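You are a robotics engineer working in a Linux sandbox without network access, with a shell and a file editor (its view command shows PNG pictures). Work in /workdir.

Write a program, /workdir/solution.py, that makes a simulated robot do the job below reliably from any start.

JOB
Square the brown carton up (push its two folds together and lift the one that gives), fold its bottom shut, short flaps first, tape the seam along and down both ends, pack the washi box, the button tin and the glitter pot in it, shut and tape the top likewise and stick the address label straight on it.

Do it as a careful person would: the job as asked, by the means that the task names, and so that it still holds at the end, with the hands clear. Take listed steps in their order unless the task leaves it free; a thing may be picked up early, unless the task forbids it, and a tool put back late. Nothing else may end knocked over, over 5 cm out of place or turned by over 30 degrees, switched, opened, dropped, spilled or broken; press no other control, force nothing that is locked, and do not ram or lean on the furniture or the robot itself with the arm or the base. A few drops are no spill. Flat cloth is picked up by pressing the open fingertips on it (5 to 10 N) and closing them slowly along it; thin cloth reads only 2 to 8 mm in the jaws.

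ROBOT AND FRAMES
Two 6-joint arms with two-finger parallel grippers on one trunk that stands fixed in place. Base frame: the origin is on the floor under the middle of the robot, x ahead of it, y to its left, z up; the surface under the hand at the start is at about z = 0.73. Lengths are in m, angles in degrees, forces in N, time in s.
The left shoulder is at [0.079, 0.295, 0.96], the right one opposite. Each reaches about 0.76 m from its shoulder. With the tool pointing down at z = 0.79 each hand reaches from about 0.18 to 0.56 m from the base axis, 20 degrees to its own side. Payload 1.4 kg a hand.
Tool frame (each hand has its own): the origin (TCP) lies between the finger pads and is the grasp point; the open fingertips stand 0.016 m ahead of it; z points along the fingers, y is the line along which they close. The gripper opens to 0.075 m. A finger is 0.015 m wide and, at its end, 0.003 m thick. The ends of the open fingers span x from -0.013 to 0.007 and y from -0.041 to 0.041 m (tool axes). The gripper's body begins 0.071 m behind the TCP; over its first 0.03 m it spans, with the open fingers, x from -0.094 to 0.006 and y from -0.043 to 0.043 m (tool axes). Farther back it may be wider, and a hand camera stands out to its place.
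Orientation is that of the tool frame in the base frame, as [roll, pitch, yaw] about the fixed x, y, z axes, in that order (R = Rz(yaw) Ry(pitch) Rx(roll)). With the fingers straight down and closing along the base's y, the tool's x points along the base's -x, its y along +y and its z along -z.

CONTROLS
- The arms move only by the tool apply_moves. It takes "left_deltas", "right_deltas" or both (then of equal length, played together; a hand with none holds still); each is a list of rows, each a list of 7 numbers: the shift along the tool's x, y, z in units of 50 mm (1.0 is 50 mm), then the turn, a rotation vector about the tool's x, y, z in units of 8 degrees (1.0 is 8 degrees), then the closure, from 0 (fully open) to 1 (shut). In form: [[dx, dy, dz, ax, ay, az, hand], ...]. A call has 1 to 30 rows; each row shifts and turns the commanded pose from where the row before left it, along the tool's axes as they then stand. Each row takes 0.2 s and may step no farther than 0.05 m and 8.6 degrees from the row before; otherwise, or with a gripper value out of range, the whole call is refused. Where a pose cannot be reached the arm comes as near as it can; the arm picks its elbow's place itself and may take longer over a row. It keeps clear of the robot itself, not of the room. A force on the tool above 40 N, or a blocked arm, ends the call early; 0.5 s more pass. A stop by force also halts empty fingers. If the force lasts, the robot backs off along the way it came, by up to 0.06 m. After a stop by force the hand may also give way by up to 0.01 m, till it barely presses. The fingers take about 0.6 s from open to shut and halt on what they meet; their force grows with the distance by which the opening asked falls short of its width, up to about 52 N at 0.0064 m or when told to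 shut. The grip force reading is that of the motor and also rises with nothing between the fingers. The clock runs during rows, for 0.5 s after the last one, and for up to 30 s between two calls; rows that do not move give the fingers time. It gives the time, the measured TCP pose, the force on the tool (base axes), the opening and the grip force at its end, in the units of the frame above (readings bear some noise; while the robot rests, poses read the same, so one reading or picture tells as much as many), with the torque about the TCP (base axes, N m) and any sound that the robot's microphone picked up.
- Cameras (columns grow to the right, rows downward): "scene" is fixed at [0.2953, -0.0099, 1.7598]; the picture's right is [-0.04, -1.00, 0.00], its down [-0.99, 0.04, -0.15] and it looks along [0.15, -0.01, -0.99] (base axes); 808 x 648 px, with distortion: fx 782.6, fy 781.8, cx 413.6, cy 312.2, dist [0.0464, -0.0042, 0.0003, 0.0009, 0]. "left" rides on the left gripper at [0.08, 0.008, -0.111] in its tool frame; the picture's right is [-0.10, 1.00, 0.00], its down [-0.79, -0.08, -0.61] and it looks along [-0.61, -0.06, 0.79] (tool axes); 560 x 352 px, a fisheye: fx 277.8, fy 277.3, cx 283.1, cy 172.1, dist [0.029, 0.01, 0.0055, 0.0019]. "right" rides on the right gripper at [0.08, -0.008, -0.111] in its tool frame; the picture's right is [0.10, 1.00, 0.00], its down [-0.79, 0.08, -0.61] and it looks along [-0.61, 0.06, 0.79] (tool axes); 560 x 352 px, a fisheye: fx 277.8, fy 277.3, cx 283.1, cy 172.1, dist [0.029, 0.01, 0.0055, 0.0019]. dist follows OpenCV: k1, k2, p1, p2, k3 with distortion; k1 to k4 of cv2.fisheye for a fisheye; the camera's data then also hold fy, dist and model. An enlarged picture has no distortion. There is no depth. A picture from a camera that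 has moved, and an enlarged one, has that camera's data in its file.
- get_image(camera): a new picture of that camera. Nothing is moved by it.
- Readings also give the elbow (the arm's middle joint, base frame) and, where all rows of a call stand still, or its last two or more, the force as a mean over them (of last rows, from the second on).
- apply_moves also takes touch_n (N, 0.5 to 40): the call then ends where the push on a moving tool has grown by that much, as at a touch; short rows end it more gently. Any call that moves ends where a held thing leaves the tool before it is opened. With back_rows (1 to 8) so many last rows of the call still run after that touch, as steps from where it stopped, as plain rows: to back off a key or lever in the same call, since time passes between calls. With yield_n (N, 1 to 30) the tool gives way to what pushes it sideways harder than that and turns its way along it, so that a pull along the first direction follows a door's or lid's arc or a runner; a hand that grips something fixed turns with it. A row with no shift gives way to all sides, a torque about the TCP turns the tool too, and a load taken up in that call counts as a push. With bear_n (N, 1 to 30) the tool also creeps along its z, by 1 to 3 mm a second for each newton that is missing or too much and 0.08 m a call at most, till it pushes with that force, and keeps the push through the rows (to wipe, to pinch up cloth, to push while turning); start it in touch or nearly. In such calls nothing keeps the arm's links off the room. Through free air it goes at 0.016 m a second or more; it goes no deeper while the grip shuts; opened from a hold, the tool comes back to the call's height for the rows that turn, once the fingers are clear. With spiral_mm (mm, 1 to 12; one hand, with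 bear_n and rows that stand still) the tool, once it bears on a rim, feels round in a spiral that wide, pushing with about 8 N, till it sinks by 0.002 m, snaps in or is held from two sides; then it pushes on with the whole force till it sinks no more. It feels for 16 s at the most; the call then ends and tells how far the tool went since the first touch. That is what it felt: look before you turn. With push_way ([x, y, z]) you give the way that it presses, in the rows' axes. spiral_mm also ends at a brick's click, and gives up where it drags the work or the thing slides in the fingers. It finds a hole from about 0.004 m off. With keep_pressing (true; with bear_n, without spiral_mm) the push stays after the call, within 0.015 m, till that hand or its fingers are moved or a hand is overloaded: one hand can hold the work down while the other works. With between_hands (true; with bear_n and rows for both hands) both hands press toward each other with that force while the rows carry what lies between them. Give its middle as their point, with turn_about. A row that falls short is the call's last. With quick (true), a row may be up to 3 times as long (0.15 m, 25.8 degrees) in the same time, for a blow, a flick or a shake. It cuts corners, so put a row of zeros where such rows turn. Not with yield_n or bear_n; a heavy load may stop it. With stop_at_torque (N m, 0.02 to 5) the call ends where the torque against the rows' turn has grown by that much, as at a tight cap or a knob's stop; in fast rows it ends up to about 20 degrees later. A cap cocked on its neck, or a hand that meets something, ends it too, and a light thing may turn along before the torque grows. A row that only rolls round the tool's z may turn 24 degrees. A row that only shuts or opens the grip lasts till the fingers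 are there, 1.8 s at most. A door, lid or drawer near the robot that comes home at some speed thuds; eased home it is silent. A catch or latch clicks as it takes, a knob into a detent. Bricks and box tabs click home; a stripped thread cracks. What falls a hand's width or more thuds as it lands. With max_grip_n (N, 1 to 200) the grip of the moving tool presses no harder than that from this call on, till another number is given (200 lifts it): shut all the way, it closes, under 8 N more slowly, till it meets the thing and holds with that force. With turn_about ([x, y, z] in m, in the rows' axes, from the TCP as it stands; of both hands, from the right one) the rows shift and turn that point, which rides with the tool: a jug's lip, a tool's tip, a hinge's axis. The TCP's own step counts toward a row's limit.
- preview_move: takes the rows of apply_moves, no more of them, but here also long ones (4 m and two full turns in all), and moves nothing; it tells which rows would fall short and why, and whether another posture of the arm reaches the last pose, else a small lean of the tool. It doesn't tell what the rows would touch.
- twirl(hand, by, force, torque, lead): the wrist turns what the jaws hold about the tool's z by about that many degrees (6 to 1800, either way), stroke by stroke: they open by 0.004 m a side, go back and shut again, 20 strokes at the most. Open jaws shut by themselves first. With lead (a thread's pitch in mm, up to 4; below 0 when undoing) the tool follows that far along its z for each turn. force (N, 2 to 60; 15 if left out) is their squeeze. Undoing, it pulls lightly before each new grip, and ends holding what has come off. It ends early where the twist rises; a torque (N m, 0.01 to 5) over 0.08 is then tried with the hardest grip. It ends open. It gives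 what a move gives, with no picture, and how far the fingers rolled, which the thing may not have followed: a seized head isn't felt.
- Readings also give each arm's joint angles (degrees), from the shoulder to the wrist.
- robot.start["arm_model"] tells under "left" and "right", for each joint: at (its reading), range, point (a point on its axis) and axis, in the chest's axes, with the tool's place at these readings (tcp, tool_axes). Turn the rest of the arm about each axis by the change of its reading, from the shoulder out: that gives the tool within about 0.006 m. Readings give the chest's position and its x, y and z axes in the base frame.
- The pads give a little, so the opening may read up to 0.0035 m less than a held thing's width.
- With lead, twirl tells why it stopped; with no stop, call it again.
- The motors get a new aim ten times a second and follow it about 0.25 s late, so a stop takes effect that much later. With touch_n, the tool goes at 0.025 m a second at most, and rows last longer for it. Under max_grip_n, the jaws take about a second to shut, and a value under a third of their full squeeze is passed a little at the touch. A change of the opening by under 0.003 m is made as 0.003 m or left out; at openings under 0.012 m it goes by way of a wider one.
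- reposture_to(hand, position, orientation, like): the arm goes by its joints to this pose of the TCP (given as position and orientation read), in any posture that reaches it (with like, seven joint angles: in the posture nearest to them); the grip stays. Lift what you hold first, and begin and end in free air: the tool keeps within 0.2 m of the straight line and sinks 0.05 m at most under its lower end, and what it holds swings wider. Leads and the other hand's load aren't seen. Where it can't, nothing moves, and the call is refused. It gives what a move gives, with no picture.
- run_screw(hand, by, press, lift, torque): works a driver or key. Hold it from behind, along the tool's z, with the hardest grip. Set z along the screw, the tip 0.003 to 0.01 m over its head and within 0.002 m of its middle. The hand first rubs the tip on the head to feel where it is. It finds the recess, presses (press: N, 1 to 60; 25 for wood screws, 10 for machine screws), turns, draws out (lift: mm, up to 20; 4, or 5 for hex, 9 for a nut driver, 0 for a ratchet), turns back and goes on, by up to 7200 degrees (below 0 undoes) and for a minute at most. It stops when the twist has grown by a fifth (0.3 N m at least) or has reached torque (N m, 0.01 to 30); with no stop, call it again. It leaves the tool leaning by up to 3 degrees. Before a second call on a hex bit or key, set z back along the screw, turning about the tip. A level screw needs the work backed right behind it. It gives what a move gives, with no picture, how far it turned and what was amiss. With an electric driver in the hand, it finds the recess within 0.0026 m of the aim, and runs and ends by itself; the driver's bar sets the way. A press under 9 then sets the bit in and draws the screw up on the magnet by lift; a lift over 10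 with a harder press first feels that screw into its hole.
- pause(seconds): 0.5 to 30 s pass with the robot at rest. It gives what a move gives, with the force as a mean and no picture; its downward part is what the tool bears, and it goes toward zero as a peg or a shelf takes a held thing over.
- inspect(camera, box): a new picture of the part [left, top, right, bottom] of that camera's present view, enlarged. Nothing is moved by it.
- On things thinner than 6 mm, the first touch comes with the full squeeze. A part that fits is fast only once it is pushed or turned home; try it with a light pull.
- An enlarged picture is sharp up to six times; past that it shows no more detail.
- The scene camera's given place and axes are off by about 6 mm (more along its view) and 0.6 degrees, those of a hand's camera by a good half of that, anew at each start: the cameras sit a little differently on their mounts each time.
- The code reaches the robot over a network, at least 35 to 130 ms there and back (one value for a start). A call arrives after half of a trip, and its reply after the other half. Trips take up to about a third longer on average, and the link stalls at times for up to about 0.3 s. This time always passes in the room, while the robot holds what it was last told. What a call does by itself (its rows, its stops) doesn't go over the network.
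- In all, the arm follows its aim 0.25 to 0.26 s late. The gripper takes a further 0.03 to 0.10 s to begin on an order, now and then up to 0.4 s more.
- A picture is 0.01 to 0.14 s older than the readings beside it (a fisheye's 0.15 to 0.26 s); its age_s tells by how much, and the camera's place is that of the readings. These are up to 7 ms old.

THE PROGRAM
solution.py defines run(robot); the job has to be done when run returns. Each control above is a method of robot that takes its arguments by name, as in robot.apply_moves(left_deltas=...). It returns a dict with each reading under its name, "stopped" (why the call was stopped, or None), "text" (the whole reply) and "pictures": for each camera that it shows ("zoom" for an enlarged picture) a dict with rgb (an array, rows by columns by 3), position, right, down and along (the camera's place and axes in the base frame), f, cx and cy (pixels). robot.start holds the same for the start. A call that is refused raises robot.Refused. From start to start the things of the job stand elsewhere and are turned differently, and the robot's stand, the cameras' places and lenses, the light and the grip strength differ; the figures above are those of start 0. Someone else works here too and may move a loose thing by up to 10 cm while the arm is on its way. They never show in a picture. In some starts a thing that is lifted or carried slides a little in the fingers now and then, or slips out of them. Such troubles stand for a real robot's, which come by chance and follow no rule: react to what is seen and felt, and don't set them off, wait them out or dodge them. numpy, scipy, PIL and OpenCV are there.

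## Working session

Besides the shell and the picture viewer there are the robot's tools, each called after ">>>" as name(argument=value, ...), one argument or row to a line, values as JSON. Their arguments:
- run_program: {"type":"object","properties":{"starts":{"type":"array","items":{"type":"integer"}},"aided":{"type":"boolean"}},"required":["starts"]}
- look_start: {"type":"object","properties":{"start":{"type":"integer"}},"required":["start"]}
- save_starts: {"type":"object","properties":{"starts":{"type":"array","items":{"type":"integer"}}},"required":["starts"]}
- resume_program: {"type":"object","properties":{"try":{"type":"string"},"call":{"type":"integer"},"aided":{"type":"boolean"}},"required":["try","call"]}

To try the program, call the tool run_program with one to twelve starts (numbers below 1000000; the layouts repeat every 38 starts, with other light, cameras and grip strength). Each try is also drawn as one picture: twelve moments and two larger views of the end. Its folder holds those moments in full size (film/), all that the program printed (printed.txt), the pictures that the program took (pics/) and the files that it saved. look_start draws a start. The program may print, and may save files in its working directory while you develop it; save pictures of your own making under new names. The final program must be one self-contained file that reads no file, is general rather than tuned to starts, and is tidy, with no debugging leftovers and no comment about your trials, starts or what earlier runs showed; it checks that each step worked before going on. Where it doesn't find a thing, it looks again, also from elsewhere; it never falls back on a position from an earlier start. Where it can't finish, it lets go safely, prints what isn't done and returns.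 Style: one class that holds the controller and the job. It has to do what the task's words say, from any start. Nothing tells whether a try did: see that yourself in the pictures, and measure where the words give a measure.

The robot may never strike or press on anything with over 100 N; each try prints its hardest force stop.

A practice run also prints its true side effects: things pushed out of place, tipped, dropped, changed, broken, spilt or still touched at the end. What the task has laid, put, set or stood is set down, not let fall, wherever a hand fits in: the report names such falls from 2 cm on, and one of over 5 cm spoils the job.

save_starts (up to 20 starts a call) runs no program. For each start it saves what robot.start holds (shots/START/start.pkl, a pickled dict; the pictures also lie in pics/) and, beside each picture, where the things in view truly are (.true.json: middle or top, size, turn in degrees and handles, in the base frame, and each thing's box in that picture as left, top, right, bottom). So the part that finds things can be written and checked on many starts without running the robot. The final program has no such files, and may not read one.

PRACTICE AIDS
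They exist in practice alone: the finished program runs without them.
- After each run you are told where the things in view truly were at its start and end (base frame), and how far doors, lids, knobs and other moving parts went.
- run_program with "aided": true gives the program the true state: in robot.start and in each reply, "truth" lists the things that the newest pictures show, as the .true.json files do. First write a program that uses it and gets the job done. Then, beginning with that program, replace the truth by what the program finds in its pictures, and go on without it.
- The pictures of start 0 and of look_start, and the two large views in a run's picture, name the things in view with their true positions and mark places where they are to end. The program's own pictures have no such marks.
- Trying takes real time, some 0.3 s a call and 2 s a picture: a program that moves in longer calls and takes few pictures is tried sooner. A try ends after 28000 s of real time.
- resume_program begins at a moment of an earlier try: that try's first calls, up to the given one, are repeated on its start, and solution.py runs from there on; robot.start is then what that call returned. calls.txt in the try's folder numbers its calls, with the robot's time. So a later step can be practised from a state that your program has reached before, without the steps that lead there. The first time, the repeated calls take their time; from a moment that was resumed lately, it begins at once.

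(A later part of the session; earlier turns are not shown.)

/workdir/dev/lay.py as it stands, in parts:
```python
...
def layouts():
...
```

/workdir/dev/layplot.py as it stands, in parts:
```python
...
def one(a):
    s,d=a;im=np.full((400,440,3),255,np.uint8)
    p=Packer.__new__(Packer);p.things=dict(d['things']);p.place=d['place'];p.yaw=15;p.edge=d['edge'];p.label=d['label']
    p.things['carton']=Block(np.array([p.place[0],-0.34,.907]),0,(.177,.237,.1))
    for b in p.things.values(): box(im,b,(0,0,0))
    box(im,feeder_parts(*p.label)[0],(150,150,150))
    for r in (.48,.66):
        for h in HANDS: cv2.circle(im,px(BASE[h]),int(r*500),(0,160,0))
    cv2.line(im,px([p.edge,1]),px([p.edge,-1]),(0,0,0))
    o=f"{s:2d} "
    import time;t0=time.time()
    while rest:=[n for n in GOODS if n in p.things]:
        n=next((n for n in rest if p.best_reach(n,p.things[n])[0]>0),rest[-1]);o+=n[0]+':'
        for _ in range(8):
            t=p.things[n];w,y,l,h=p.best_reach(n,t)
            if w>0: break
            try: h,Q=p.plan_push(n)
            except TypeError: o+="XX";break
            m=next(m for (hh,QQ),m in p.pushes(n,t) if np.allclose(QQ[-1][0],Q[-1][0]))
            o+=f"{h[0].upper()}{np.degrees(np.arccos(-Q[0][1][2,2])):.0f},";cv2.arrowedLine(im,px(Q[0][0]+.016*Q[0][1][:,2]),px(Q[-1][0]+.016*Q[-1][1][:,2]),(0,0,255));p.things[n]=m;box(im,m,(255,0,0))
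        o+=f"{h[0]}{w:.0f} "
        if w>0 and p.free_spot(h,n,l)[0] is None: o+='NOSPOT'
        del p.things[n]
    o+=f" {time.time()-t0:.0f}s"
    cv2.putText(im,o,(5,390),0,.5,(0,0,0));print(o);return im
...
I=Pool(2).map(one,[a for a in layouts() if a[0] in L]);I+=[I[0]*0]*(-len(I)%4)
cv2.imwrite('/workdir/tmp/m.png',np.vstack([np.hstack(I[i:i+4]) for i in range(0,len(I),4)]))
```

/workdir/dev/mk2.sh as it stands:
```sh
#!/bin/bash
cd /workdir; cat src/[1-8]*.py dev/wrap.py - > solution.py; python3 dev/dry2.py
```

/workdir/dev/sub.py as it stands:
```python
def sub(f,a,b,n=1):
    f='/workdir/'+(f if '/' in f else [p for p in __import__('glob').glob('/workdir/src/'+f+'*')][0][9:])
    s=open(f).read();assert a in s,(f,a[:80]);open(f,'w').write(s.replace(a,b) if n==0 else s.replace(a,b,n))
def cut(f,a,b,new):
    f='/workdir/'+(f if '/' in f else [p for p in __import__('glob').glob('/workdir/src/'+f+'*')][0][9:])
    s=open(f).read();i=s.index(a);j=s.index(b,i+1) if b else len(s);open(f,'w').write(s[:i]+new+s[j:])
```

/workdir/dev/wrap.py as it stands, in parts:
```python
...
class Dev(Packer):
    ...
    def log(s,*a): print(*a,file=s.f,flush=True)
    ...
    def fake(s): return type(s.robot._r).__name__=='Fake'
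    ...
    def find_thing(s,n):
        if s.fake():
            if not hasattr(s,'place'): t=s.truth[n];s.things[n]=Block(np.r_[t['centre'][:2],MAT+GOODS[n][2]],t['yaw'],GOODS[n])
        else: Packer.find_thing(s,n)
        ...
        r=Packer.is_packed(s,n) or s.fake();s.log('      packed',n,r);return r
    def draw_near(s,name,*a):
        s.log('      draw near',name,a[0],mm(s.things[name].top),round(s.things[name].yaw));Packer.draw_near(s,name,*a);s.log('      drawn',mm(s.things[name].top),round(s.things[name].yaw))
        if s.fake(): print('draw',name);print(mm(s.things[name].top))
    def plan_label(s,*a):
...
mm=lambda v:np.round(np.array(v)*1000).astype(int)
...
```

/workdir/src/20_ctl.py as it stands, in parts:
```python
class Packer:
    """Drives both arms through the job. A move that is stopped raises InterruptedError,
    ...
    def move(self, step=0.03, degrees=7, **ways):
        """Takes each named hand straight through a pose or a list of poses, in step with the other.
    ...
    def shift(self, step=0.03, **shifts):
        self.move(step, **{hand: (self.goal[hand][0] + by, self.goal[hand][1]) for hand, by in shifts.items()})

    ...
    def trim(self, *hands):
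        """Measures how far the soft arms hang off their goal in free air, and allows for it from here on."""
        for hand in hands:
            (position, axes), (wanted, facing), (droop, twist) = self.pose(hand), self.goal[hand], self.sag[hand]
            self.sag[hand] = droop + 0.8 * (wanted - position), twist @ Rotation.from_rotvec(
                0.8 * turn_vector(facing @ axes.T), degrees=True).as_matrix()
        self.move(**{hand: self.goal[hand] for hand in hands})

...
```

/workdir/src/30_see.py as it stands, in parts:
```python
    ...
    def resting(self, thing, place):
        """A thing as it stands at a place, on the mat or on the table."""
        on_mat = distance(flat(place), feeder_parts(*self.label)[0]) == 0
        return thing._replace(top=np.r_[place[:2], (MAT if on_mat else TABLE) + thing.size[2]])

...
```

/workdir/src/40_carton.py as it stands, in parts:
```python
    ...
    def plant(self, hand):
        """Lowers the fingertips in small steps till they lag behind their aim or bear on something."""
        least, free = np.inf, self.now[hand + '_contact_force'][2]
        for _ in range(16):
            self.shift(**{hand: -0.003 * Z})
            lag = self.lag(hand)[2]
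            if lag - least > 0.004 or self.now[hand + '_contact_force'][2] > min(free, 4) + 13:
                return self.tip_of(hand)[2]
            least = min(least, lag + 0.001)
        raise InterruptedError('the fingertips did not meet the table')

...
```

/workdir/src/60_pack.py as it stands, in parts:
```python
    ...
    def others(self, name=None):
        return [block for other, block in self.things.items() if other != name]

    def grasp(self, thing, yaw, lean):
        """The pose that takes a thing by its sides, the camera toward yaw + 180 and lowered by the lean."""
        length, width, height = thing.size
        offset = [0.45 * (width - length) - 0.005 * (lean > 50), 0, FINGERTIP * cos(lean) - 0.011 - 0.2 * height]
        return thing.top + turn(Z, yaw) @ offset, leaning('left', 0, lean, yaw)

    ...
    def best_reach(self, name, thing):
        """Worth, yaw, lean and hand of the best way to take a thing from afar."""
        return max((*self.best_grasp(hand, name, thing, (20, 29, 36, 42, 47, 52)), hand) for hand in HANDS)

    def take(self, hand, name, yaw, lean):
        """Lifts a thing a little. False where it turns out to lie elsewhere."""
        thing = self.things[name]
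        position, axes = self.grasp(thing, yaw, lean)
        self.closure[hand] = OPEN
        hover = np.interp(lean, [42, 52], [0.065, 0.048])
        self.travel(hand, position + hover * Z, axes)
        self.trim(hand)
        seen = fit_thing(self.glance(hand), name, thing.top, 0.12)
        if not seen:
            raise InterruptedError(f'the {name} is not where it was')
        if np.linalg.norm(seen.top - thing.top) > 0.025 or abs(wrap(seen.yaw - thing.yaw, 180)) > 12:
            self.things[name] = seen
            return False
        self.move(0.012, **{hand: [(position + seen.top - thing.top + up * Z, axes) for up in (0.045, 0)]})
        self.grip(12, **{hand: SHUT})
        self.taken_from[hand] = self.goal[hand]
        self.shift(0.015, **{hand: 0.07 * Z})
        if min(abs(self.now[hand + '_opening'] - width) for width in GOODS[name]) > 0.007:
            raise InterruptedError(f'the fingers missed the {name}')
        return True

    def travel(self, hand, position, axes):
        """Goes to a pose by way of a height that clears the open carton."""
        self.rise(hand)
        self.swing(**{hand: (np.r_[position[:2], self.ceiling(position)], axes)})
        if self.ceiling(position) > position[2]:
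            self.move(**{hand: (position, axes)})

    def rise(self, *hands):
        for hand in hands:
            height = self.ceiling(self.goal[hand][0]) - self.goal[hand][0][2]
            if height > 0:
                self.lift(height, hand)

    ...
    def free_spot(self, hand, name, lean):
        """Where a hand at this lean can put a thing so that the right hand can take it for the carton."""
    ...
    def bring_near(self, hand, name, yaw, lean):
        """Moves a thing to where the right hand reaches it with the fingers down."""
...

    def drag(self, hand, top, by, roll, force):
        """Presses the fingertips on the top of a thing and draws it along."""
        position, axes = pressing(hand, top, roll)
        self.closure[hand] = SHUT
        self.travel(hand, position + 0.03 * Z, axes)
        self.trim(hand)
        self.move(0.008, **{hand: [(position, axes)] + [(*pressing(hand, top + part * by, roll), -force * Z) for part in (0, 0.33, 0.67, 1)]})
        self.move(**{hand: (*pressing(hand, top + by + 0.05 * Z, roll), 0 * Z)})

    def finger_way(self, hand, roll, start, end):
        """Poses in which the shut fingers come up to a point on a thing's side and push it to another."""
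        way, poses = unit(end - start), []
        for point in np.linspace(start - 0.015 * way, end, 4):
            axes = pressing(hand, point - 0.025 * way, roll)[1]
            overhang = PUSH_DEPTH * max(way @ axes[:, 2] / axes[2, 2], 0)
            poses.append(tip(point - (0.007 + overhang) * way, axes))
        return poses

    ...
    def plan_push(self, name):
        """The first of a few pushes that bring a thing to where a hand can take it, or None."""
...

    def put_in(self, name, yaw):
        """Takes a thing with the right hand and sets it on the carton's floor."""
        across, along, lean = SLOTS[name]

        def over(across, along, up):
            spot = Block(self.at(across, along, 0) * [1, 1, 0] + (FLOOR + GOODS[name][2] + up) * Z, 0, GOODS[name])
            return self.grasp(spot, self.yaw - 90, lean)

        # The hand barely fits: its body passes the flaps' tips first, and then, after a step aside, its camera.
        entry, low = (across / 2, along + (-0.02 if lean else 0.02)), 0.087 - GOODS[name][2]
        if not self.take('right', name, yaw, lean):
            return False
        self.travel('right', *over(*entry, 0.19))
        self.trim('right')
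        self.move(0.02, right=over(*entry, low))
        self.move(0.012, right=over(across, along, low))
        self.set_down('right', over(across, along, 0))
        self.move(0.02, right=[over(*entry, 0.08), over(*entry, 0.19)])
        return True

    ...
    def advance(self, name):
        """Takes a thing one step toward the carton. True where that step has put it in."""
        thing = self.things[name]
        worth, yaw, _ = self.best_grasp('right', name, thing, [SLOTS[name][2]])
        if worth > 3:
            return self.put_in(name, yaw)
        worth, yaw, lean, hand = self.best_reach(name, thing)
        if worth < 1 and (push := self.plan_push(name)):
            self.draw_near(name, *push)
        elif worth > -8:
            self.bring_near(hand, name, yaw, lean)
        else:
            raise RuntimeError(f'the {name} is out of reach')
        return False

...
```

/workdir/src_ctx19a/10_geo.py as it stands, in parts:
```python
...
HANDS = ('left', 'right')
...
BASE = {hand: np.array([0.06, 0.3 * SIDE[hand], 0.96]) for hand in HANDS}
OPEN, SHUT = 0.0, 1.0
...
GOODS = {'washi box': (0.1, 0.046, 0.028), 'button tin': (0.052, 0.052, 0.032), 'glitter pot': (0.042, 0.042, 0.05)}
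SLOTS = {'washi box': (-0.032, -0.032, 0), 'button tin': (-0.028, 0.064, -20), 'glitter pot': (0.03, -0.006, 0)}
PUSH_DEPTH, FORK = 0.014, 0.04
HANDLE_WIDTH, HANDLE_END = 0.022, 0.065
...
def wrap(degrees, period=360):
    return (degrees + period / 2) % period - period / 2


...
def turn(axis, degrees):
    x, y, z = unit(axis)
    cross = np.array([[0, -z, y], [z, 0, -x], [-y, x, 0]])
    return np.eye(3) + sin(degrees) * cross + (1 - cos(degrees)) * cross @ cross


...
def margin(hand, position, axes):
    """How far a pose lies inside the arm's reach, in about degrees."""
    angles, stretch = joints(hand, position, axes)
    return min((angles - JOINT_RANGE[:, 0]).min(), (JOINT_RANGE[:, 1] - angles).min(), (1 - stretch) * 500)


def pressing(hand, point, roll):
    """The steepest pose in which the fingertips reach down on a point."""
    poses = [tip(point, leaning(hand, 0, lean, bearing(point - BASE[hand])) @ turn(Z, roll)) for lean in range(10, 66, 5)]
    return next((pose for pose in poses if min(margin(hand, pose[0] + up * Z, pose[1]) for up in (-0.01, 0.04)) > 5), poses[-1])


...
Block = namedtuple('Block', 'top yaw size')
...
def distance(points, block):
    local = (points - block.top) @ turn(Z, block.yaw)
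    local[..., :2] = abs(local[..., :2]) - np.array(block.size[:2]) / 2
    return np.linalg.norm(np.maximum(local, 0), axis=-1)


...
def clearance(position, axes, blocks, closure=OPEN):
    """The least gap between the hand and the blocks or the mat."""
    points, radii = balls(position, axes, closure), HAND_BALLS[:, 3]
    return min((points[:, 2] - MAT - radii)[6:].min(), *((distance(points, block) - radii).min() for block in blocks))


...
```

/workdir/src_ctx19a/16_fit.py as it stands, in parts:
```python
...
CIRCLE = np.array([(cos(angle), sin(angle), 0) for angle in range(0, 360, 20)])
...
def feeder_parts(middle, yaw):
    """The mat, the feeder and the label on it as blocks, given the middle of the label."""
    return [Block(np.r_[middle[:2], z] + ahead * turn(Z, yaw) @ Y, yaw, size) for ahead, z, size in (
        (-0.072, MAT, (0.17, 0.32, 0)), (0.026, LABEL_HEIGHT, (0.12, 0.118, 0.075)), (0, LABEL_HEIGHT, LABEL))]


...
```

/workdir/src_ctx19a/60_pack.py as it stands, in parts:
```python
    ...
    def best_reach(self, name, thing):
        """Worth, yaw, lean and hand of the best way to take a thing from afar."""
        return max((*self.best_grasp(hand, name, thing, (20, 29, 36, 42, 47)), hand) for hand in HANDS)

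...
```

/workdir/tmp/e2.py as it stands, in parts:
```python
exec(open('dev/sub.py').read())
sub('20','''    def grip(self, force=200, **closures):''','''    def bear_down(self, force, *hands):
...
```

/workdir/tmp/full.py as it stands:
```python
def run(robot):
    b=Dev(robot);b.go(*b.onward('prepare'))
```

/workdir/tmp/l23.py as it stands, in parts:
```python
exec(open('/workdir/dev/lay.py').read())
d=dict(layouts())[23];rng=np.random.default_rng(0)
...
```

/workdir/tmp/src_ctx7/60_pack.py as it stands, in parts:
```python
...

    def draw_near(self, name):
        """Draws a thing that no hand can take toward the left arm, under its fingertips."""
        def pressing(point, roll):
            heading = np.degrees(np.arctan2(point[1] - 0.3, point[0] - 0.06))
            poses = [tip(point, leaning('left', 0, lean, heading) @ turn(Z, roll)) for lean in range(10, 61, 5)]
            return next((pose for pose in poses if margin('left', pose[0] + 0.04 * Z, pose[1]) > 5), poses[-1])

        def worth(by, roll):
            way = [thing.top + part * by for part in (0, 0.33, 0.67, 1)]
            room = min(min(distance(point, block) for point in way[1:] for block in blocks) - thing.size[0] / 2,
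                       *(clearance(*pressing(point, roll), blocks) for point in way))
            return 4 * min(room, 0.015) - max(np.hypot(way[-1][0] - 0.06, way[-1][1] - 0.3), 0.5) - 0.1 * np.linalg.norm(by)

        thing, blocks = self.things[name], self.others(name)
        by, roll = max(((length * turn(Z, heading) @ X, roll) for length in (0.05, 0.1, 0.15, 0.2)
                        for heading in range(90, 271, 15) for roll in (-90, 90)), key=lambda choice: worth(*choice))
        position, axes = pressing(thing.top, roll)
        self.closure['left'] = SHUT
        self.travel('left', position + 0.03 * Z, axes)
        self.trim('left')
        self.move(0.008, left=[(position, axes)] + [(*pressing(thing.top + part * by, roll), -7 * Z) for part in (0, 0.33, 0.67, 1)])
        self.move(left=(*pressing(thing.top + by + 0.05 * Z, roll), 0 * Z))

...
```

```bash
cd /workdir && dev/lg2 137_start175 430 460 140 | grep -v inspect; cat dev/lay.py | cut -c1-250
```

```text
carton T [449 -338] -1 90 [2 0 2 0] err [0 1] 0.2
wall 88 B [90,90,88,90] T [0,0,1,0] [0.448,-0.339,0.74] -91.0 88
draw near [746 177 764] -63 (np.float64(-54.59477388363754), np.float64(-62.54764870557321), 52, 'left')
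432 818 travel:sw l [727 204 887] e [-7 3 -2] [0 1 1] F [-9 2 -1] o 0 m 7 
433 819 travel:mo l [728 204 793] e [-6 3 -1] [0 1 1] F [-1 0 1] o 0 m 22 
434 820 drag:tr l [734 202 795] e [0 0 1] [0 0 0] F [-7 0 1] o 0 m 21 
435 824 drag:mo l [676 212 770] e [21 -3 6] [-1 -5 0] F [8 -2 2] o 0 m 23 
436 825 drag:mo l [665 215 812] e [11 -1 -2] [0 -2 0] F [0 -2 -2] o 0 m 15 
437 826 rise:li l [664 213 889] e [9 -2 3] [0 -2 0] F [3 0 0] o 0 m 6 
438 829 park:sw l [281 288 1043] e [1 0 3] [0 0 0] F [1 -1 1] o 0 m 25 
thing washi scene [692 189] 0.94 err [0 6 0] 
drawn [692 189 764] -57 (np.float64(0.512876026906732), np.float64(-57.09693394968524), 52, 'left')
draw near [692 189 764] -57 (np.float64(0.512876026906732), np.float64(-57.09693394968524), 52, 'left')
440 833 travel:sw l [673 214 885] e [-5 3 -2] [0 1 1] F [-8 2 0] o 0 m 6 
441 834 travel:mo l [674 215 797] e [-3 3 3] [0 1 1] F [-2 0 1] o 0 m 18 
442 835 drag:tr l [676 212 791] e [-1 0 -3] [0 0 0] F [-6 1 0] o 0 m 18 
443 839 drag:mo l [608 225 760] e [10 -1 -4] [0 -2 0] F [-8 0 2] o 0 m 12 
444 840 drag:mo l [598 226 808] e [-1 0 -6] [0 0 0] F [8 -1 -1] o 0 m 26 
445 842 rise:li l [608 224 887] e [10 -1 2] [0 -3 0] F [-8 1 -2] o 0 m 6 
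446 844 park:sw l [275 290 1041] e [-5 1 1] [0 1 -1] F [-1 -1 2] o 0 m 25 
thing washi scene [647 206] 0.93 err [0 6 0] 
drawn [647 206 764] -42 (np.float64(15.332961428253086), np.float64(-42.044307169977756), 29, 'left')
label [569 75] 120 0.67 err [-1 4 0] -0.2
thing washi scene [647 206] 0.93 err [0 6 0] 
exec(open('/workdir/dev/ds.py').read())
import glob;exec(''.join(open(f).read() for f in sorted(glob.glob('/workdir/src/[2-8]*.py'))))
def layouts():
    p='/workdir/tmp/layouts.pkl'
    if not os.path.exists(p):
        L={}
        for s in range(58):
            c,T,_=shot(s)
            if 'address label' not in T or s%38 in L: continue
            e,w,l=find_room(c,shot(s,'left')[0]);t=T['address label'];L[s%38]=dict(edge=e,wall=tuple(w),leaflet=tuple(l),label=(np.r_[t['centre'][:2],LABEL_HEIGHT],t['yaw']))
        pickle.dump(L,open(p,'wb'))
    for s,d in sorted(pickle.load(open(p,'rb')).items()):
        m,y=d['label'];R=turn(Z,y);T={'trunk':Block(0.855*Z,0,(0.32,0.94,1)),'wall':Block(*d['wall']),'leaflet':Block(*d['leaflet']),'feeder':Block(m+0.014*R@Y,y,(0.12,0.142,0.075))}
        for n,o,a in(('washi box',(0,-.202,0),-3),('button tin',(-.045,-.116,0),0),('glitter pot',(.045,-.117,0),0)): T[n]=Block(np.r_[(m+R@o)[:2],MAT+GOODS[n][2]],y+a,GOODS[n])
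        nearest=min(T[n].top[1]-np.hypot(*T[n].size[:2])/2 for n in(*GOODS,'feeder'));front=np.array([d['edge'],np.clip(nearest-0.19,-0.21,-0.15),TABLE])
        d['place']=np.r_[np.clip(min(max(d['edge']+.15,.435),d['edge']+distance(front,T['leaflet'])-0.2),0.405,0.47),front[1:]];d['things']=T
        yield s,d
```

```bash
cd /workdir && cp -r src src_ctx21 && cat src/30_see.py
```

```text
    # Looking

    def develop(self, name, picture):
        """Adds to a picture its tints, as they differ from that of the table."""
        camera = dict(picture, **{key: np.array(picture[key], float) for key in ('position', 'right', 'down', 'along')})
        camera['position'] -= self.eye_error * (name == 'scene')
        if name not in self.wood:
            self.wood[name] = table_tint(camera)
        return dict(camera, tints=tints(camera['rgb']) - self.wood[name])

    def look(self, point=None, size=0.55):
        """A picture of the scene camera, enlarged round a point where one is given."""
        if point is None:
            return self.develop('scene', self.robot.get_image(camera='scene')['pictures']['scene'])
        half = self.eye['f'] * size / 2 / np.linalg.norm(point - self.eye['position']) * np.array([1, 0.85])
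        corner = np.clip(project(self.eye, point) - half, 0, np.maximum(self.eye['size'] - 2 * half, 0))
        box = np.r_[corner, np.minimum(corner + 2 * half, self.eye['size'])].astype(int).tolist()
        return self.develop('scene', self.robot.inspect(camera='scene', box=box)['pictures']['zoom'])

    def glance(self, hand):
        return self.develop(hand, self.robot.get_image(camera=hand)['pictures'][hand])

    def peek(self, hand, target, eye, aslant=38):
        """A picture of a hand's camera, taken from a point toward a target that lies so far aslant of the fingers."""
        lens = axes_from([-sin(aslant), -0.06 * SIDE[hand], cos(aslant)], Z)
        turns = [turn(target - eye, roll) @ axes_from(target - eye, X) @ lens.T for roll in range(0, 360, 15)]
        poses = [(eye - axes @ [0.08, 0.008 * SIDE[hand], -0.111], axes) for axes in turns]
        self.closure[hand] = OPEN
        self.travel(hand, *max(poses, key=lambda pose: min(margin(hand, *pose), 700 * clearance(*pose, self.others()))))
        self.wait(0.5)
        return self.glance(hand)

    def overlook(self, hand, point, aside=0):
        """A picture of a place from above, in which the fingers do not hide it."""
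        way = flat(point - BASE[hand])
        eye = point - way + turn(Z, aside) @ unit(way) * np.clip(np.linalg.norm(way) - 0.1, 0.2, 0.4) + 0.37 * Z
        return self.peek(hand, point, eye, 19)

    def views(self, point):
        """Pictures of a place from one side after the other."""
        self.park()
        yield self.look(point, 0.7)
        for aside in (0, -12, 12):
            camera = self.overlook(HANDS[int(point[1] < 0)], point, aside)
            self.park()
            yield camera

    def search(self, name, fit, point):
        """What a fit finds in the first picture that shows a thing, near a point or else anywhere on the table."""
        for near in (point, *(np.array([self.edge + 0.2, y, point[2]]) for y in (-0.1, 0.25, -0.5))):
            for camera in self.views(near):
                found = fit(camera, near)
                if found:
                    return found
        raise RuntimeError(f'the {name} was not found')

    def survey(self):
        """Learns the table's colour in each camera, and finds the table's edge, the wall and the leaflet."""
        left_view, _ = (self.develop(hand, self.robot.start['pictures'][hand]) for hand in HANDS)
        self.park()
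        camera = self.look()
        self.eye = dict(camera, rgb=None, tints=None, size=np.array(camera['rgb'].shape[1::-1]))
        self.edge, self.things['wall'], self.things['leaflet'] = find_room(camera, left_view)

    def calibrate(self):
        """Finds how far the scene camera is off, by where it shows the fingertips in front of the flat carton."""
        errors = []
        for hand, along, heights in (('left', 0.06, (0.2, 0.11)), ('right', -0.2, (0.11, 0.2))):
            self.closure[hand] = SHUT
            ray = unit(self.eye['position'] - self.at(-0.03, along, 0))
            for height in heights:
                point = self.at(-0.03, along, 0) + ray * height / ray[2]
                poses = [tip(point, leaning(hand, lean, forward)) for lean in range(-45, 46, 15) for forward in (0, 15, 30)]
                self.swing(**{hand: max(poses, key=lambda pose: abs(pose[1][:, 1] @ ray) + min(margin(hand, *pose) - 8, 0))})
                shift = fit_fingers(shrunk(self.look(point, 0.2), 2), *self.pose(hand))
                errors.append(shift - ray * shift[2] / ray[2])
            self.park(hand)
        self.eye_error = np.mean(errors, axis=0)

    def find_carton(self, *levels):
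        """Looks how the carton is placed. levels tell how it may be: LYING, UPENDED or UPRIGHT. Returns the picture."""
        self.park()
        masked = [cuboid(*feeder_parts(*self.label)[0]._replace(size=(0.2, 0.35, 0))), *gun_parts(self.gun, self.eye['position'])[1:]]
        for _ in range(3):
            near = self.things['carton'].top
            camera = self.look(np.r_[near[:2], TABLE + 0.09], 0.6)
            fits = {level: fit_tube(camera, masked, near) if level == LYING else fit_carton(camera, masked, level, near)
                    for level in levels or [self.level]}
            self.level = max(fits, key=lambda level: fits[level][0])
            _, self.middle, self.yaw, self.shear, self.flaps = fits[self.level]
            self.things['carton'] = carton_block(self.middle, self.yaw, self.shear, self.flaps)
            if np.linalg.norm((self.things['carton'].top - near)[:2]) < 0.07:
                break
        return camera

    def expect_carton(self, place):
        self.things['carton'] = self.things['carton']._replace(top=np.r_[place[:2], self.things['carton'].top[2]])

    def find_label(self):
        self.label = self.search('label', fit_feeder, self.label[0])
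        self.things['feeder'] = Block(self.label[0] + 0.014 * turn(Z, self.label[1]) @ Y, self.label[1], (0.12, 0.142, 0.075))

    def find_thing(self, name):
        seen = self.search(name, lambda camera, near: fit_thing(camera, name, near, 0.25), self.things[name].top)
        self.things[name] = self.resting(seen, seen.top)

    def resting(self, thing, place):
        """A thing as it stands at a place, on the mat or on the table."""
        on_mat = distance(flat(place), feeder_parts(*self.label)[0]) == 0
        return thing._replace(top=np.r_[place[:2], (MAT if on_mat else TABLE) + thing.size[2]])

    def sight_gun(self, expected):
        """The gun as it shows from over its handle, or from higher up where that is out of reach."""
        hold = self.best_hold(expected) if expected.stance == 'flat' else None
        if hold is None:
            return fit_gun(self.overlook('right', gun_point(expected, GUN_MIDDLE)), expected)
        self.closure['right'] = OPEN
        self.travel('right', *self.gun_grasp(expected, hold, 0.13))
        self.wait(0.5)
        return fit_gun(self.glance('right'), expected)

    def find_gun(self):
        """Looks for the tape gun where it should be, then all over the right of the table, till two looks agree."""
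        for place in (None, (0.45, -0.62), (0.4, -0.45), (0.65, -0.55), (0.35, -0.78), (0.6, -0.75), (0.5, -0.2)):
            guess = fit_gun(self.overlook('right', np.r_[place, TABLE]), gun_at(*place, 0)) if place else self.gun
            for _ in range(3):
                seen = guess and self.sight_gun(guess)
                if seen and np.linalg.norm(seen.handle - guess.handle) < 0.05 and seen.stance[:3] == guess.stance[:3]:
                    self.gun = seen
                    return
                guess = seen
        raise RuntimeError('the tape gun was not found')
```

```bash
cd /workdir && cat > tmp/e3.py <<'E'
exec(open('dev/sub.py').read())
cut('60','    def finger_way(','    def put_in(','''    def draw_near(self, name):
        """Draws a thing that no hand can take a stretch toward where one can."""
        def room(hand, spot, by, roll):
            poses = [pressing(hand, spot + part * by, roll) for part in (0, 1)]
            return min(min(margin(hand, *pose) - 3, 1000 * clearance(*pose, blocks, SHUT) - 5) for pose in poses)

        thing, blocks, plans = self.things[name], self.others(name), []
        ends = thing.top + np.outer([-0.5, 0.5], (thing.size[0] - thing.size[1]) * turn(Z, thing.yaw) @ X)
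        for by in (*0.07 * CIRCLE, *0.12 * CIRCLE):
            moved = self.resting(thing, thing.top + 0.75 * by)
            free = min(distance(ends + part * by, block).min() for block in blocks for part in (0.5, 1)) - thing.size[1] / 2
            if free > 0.01 and moved.top[2] <= thing.top[2] and moved.top[0] > self.edge + 0.1:
                pull = max(product(HANDS, [max(ends, key=by.dot)], [by], (0, 90, -90)), key=lambda pull: min(room(*pull), 5))
                if room(*pull) > 0:
                    plans.append((min(self.best_reach(name, moved)[0], 12) - 30 * np.linalg.norm(by), pull))
        if not plans:
            raise RuntimeError(f'the {name} is out of reach')
        self.drag(*max(plans, key=lambda plan: plan[0])[1], 6)

''')
sub('60','''        if worth < 1 and (push := self.plan_push(name)):
            self.draw_near(name, *push)
        elif worth > -8:
            self.bring_near(hand, name, yaw, lean)
        else:
            raise RuntimeError(f'the {name} is out of reach')
        return False''','''        if worth < 1:
            self.draw_near(name)
            self.rise(*HANDS)
            self.find_thing(name)
        else:
            self.bring_near(hand, name, yaw, lean)
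        return False''')
sub('60','(20, 29, 36, 42, 47, 52)','(20, 29, 36, 42, 47)')
sub('60',' - 0.005 * (lean > 50)','')
sub('60','''        hover = np.interp(lean, [42, 52], [0.065, 0.048])
        self.travel(hand, position + hover * Z, axes)''','''        self.travel(hand, position + 0.062 * Z, axes)''')
sub('10','PUSH_DEPTH, FORK = 0.014, 0.04','FORK = 0.04')
sub('dev/wrap.py','''    def draw_near(s,name,*a):
        s.log('      draw near',name,a[0],mm(s.things[name].top),round(s.things[name].yaw));Packer.draw_near(s,name,*a);s.log('      drawn',mm(s.things[name].top),round(s.things[name].yaw))
        if s.fake(): print('draw',name);print(mm(s.things[name].top))''','''    def drag(s,h,top,by,*a): s._by=by;s.log('      drag',h,mm(top),mm(by),*a);Packer.drag(s,h,top,by,*a)
    def draw_near(s,name,*a):
        s.log('      draw near',name,mm(s.things[name].top),round(s.things[name].yaw));Packer.draw_near(s,name,*a)
        if s.fake(): t=s.things[name];s.things[name]=s.resting(t,t.top+.7*s._by);print('draw',name,mm(s.things[name].top))''')
E
python3 tmp/e3.py; grep -n PUSH_DEPTH src/*.py; cat > dev/dragplot.py <<'E'
exec(open('/workdir/dev/lay.py').read())
import sys,time
from multiprocessing import Pool
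def px(p): return (int(200-(p[1]-0.12)*400),int(340-(p[0]-0.05)*400))
def box(im,b,c):
    P=[px(b.top+turn(Z,b.yaw)@[i*b.size[0]/2,j*b.size[1]/2,0]) for i,j in((1,1),(1,-1),(-1,-1),(-1,1))];cv2.polylines(im,[np.array(P)],True,c,1)
def one(a):
    s,d,seed=a;im=np.full((345,400,3),255,np.uint8)
    p=Packer.__new__(Packer);p.things=dict(d['things']);p.place=d['place'];p.yaw=15;p.edge=d['edge'];p.label=d['label'];D=[];p.drag=lambda *a:D.append(a)
    p.things['carton']=Block(np.array([p.place[0],-0.34,.907]),0,(.177,.237,.1))
    if seed:
        r=np.random.default_rng(seed*100+s);n=list(GOODS)[r.integers(3)];t=p.things[n]
        for _ in range(50):
            m=p.resting(t._replace(yaw=t.yaw+r.uniform(-25,25)),t.top+turn(Z,r.uniform(0,360))@X*r.uniform(.03,.1))
            if min(distance(m.top,b) for b in p.others(n))>m.size[0]/2+.01: p.things[n]=m;break
    for b in p.things.values(): box(im,b,(0,0,0))
    box(im,feeder_parts(*p.label)[0],(150,150,150));cv2.circle(im,px(BASE['left']),int(.48*400),(0,160,0));cv2.circle(im,px(BASE['right']),int(.48*400),(0,160,0));cv2.line(im,px([p.edge,1]),px([p.edge,-1]),(0,0,0))
    o=f"{s:2d}/{seed} ";t0=time.time()
    while rest:=[n for n in GOODS if n in p.things]:
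        n=next((n for n in rest if p.best_reach(n,p.things[n])[0]>=1),rest[-1]);o+=n[0]+':'
        for _ in range(7):
            t=p.things[n];w,y,l,h=p.best_reach(n,t)
            if w>=1: break
            try: p.draw_near(n)
            except RuntimeError: break
            h,spot,by,roll,_=D[-1];ax=turn(Z,t.yaw)@X;ax*=np.sign(ax@by)
            p.things[n]=p.resting(t._replace(yaw=t.yaw+200*np.cross(ax,by)[2]),t.top+.7*by);o+=h[0].upper()+str(roll//90);cv2.arrowedLine(im,px(t.top),px(p.things[n].top),(0,0,255));box(im,p.things[n],(255,0,0))
        o+=f"{h[0]}{w:.0f} "+'FAIL '*(int(w<1))
        if w>0 and p.free_spot(h,n,l)[0] is None: o+='NOSPOT'
        del p.things[n]
    cv2.putText(im,o,(5,338),0,.5,(0,0,0));return im,o,len(D)
seed=int(sys.argv[1]);L=[int(a) for a in sys.argv[2:]]
R=Pool(2).map(one,[(*a,seed) for a in layouts() if a[0] in L or not L]);print('\n'.join(o for _,o,k in R if k or 'FAIL' in o or 'NOSP' in o))
I=[i for i,o,k in R if k or 'FAIL' in o][:12];I+=[I[0]*0]*(-len(I)%4)
cv2.imwrite('/workdir/tmp/m.png',np.vstack([np.hstack(I[i:i+4]) for i in range(0,len(I),4)]))
E
export OMP_NUM_THREADS=1; time python3 dev/dragplot.py 0
```

```text
 3/0 b:l6 g:l17 w:L0l16 
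 4/0 b:r6 g:l16 w:L1r14 
23/0 g:l12 b:L-1l6 w:L0l9 
24/0 b:l13 g:l13 w:L1r15 
27/0 b:l4 g:l16 w:L0l15 
28/0 b:l13 g:l16 w:L1r13 
30/0 b:l12 g:l17 w:L0l17 
33/0 b:l6 g:l17 w:L0l15 
34/0 b:l13 g:l17 w:L0l17 
35/0 b:l12 g:l17 w:L1l8 
real	1m10.869s
user	2m8.942s
sys	0m0.145s
```

View /workdir/tmp/m.png

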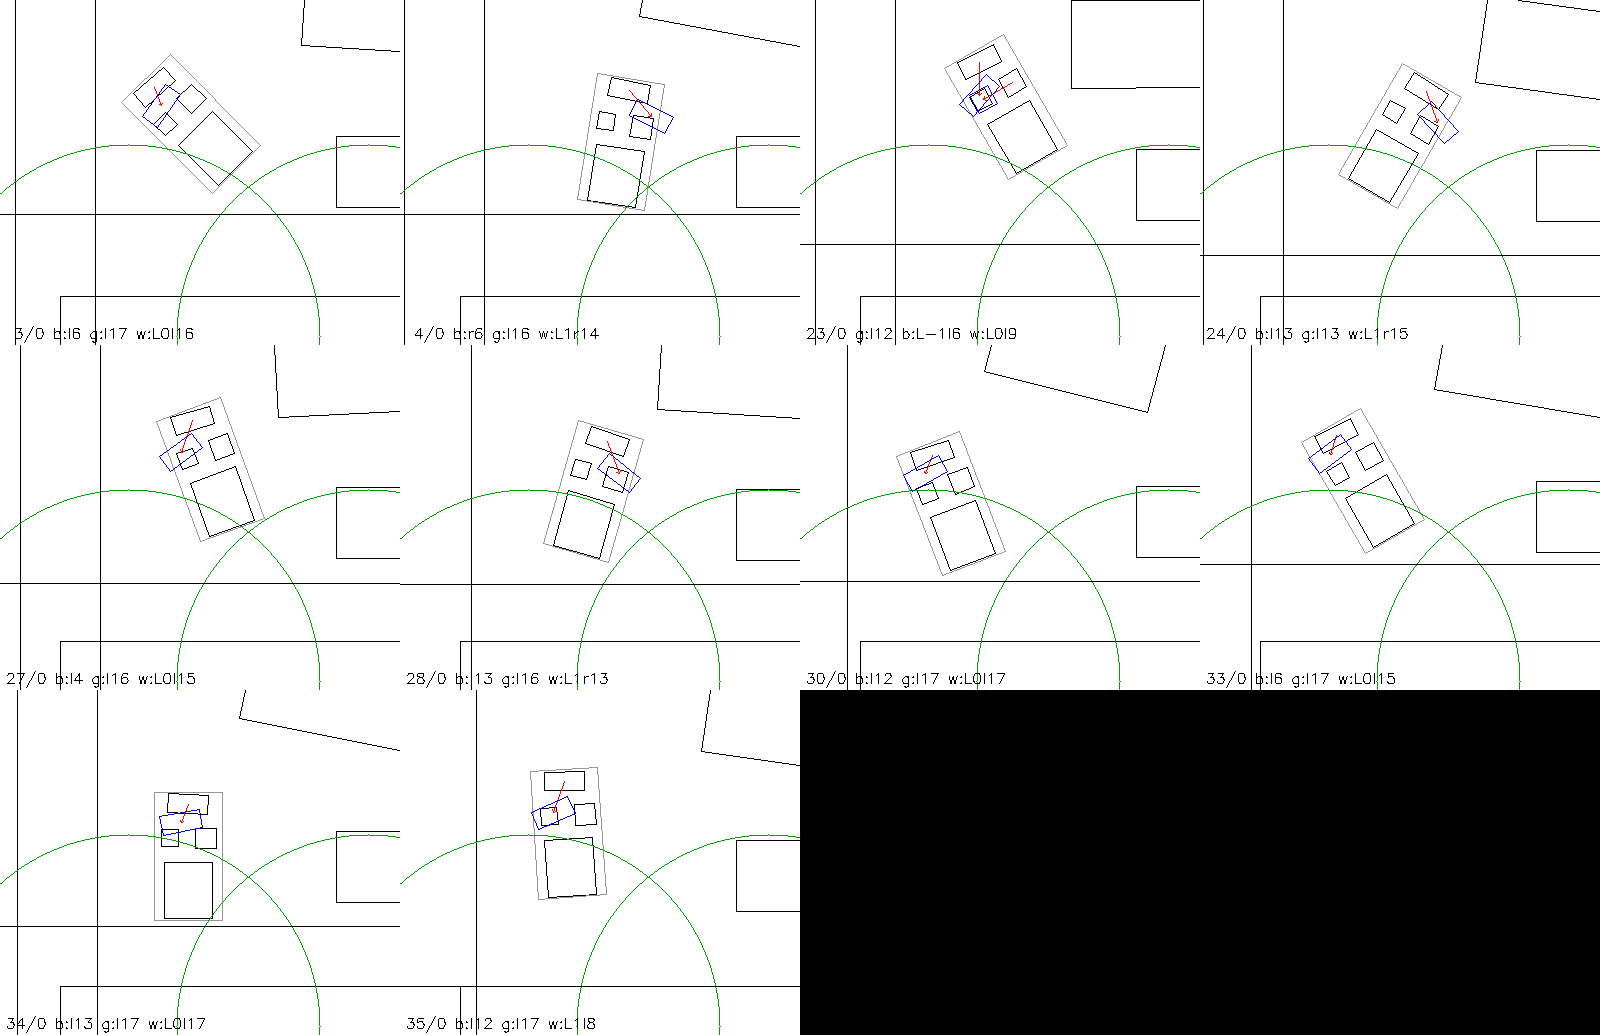

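```bash
cd /workdir && export OMP_NUM_THREADS=1; cp tmp/m.png tmp/m0.png; python3 dev/dragplot.py 1 | tr '\n' '|'; python3 dev/dragplot.py 2 | tr '\n' '|'
```

```text
 3/1 g:l17 b:L-1l6 w:L0l16 | 4/1 b:r6 g:l16 w:L1r14 |23/1 g:l12 b:L-1l12 w:L0L0L0l10 |24/1 b:l13 g:l10 w:L1r15 |27/1 b:l3 g:l16 w:L0l15 |28/1 b:l13 g:l17 w:L1r13 |30/1 b:l17 g:l17 w:L0l17 |33/1 g:l9 b:L0l12 w:L0l15 |34/1 b:l17 g:l17 w:L0l17 |35/1 b:l6 g:l17 w:L1l8 | 3/2 b:l6 g:l17 w:L0L0L0l17 | 4/2 b:r3 g:l6 w:L1r14 |23/2 g:l14 b:l-84 FAIL w:L0l9 |24/2 b:r6 g:l6 w:L1r15 |27/2 g:l6 b:L0l13 w:L0l15 |28/2 b:l17 g:l16 w:L1r13 |30/2 b:l15 g:l17 w:L0l17 |32/2 w:l13 g:l17 b:L0l14 |33/2 b:l6 g:l17 w:L0L0l17 |34/2 b:r16 g:l17 w:L0l17 |35/2 b:l13 g:l16 w:L1l8 |
```

```bash
cd /workdir && cat > tmp/e4.py <<'E'
exec(open('dev/sub.py').read())
cut('60','    def drag(','    def draw_near(','''    def drag(self, hand, top, by, roll, force):
        """Presses the fingertips on the top of a thing and draws it along."""
        self.closure[hand] = SHUT
        position, axes = pressing(hand, top, roll)
        self.travel(hand, position + 0.03 * Z, axes)
        self.trim(hand)
        self.shift(**{hand: -0.018 * Z})
        felt = np.r_[top[:2], self.plant(hand)]
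        if felt[2] < top[2] - 0.02:
            raise InterruptedError('the fingertips came down beside the thing')
        self.move(0.008, **{hand: [(*pressing(hand, felt + part * by, roll), -force * Z) for part in (0, 0.33, 0.67, 1)]})
        self.move(**{hand: (*pressing(hand, felt + by + 0.05 * Z, roll), 0 * Z)})

''')
sub('40',"'the fingertips did not meet the table'","'the fingertips met nothing'")
E
python3 tmp/e4.py; dev/mk2.sh < tmp/full.py; S=23 dev/mk2.sh < tmp/full.py
```

```text
eased call 35 right 4 [ 23.  63.  14.  96.  93. -67.] 1.014
eased call 38 right 6 [ 24.  56.  14. 100.  95. -66.] 1.027
eased call 74 left 6 [35. 58. 14. 80. 74. 36.] 1.044
eased call 131 right 8 [  -2.   48.   26.  105.   74. -104.] 0.994
eased call 195 right 8 [  -2.   48.   26.  105.   74. -104.] 0.994
eased call 203 left 6 [43. 84. 14. 44. 72. 54.] 1.029
eased call 203 left 6 [43. 84. 14. 44. 72. 54.] 1.029
eased call 204 right 7 [-36.  83.  14.  98.  51. -36.] 1.037
eased call 204 right 19 [-37.  70.  14. 112.  51. -38.] 1.114
eased call 256 right 10 [-36.  73.  14. 102.  45. -32.] 1.058
label left 0 0 20 -1 [ 470 -150] [215.   1.  70.]
dry ok 462 calls 883 s
eased call 38 right 4 [ 18.  43.  36.  94.  92. -72.] 0.981
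eased call 74 left 8 [42. 59. 14. 78. 78. 43.] 1.061
eased call 131 right 8 [ -11.   37.   46.   98.   74. -112.] 0.96
eased call 195 right 8 [ -11.   37.   46.   98.   74. -112.] 0.96
eased call 204 right 16 [-39.  69.  14. 114.  52. -41.] 1.071
eased call 268 right 5 [-38.  72.  14. 105.  46. -35.] 1.015
label left 100 8 20 1 [ 438 -210] [105.   1.  70.]
dry ok 480 calls 883 s
```

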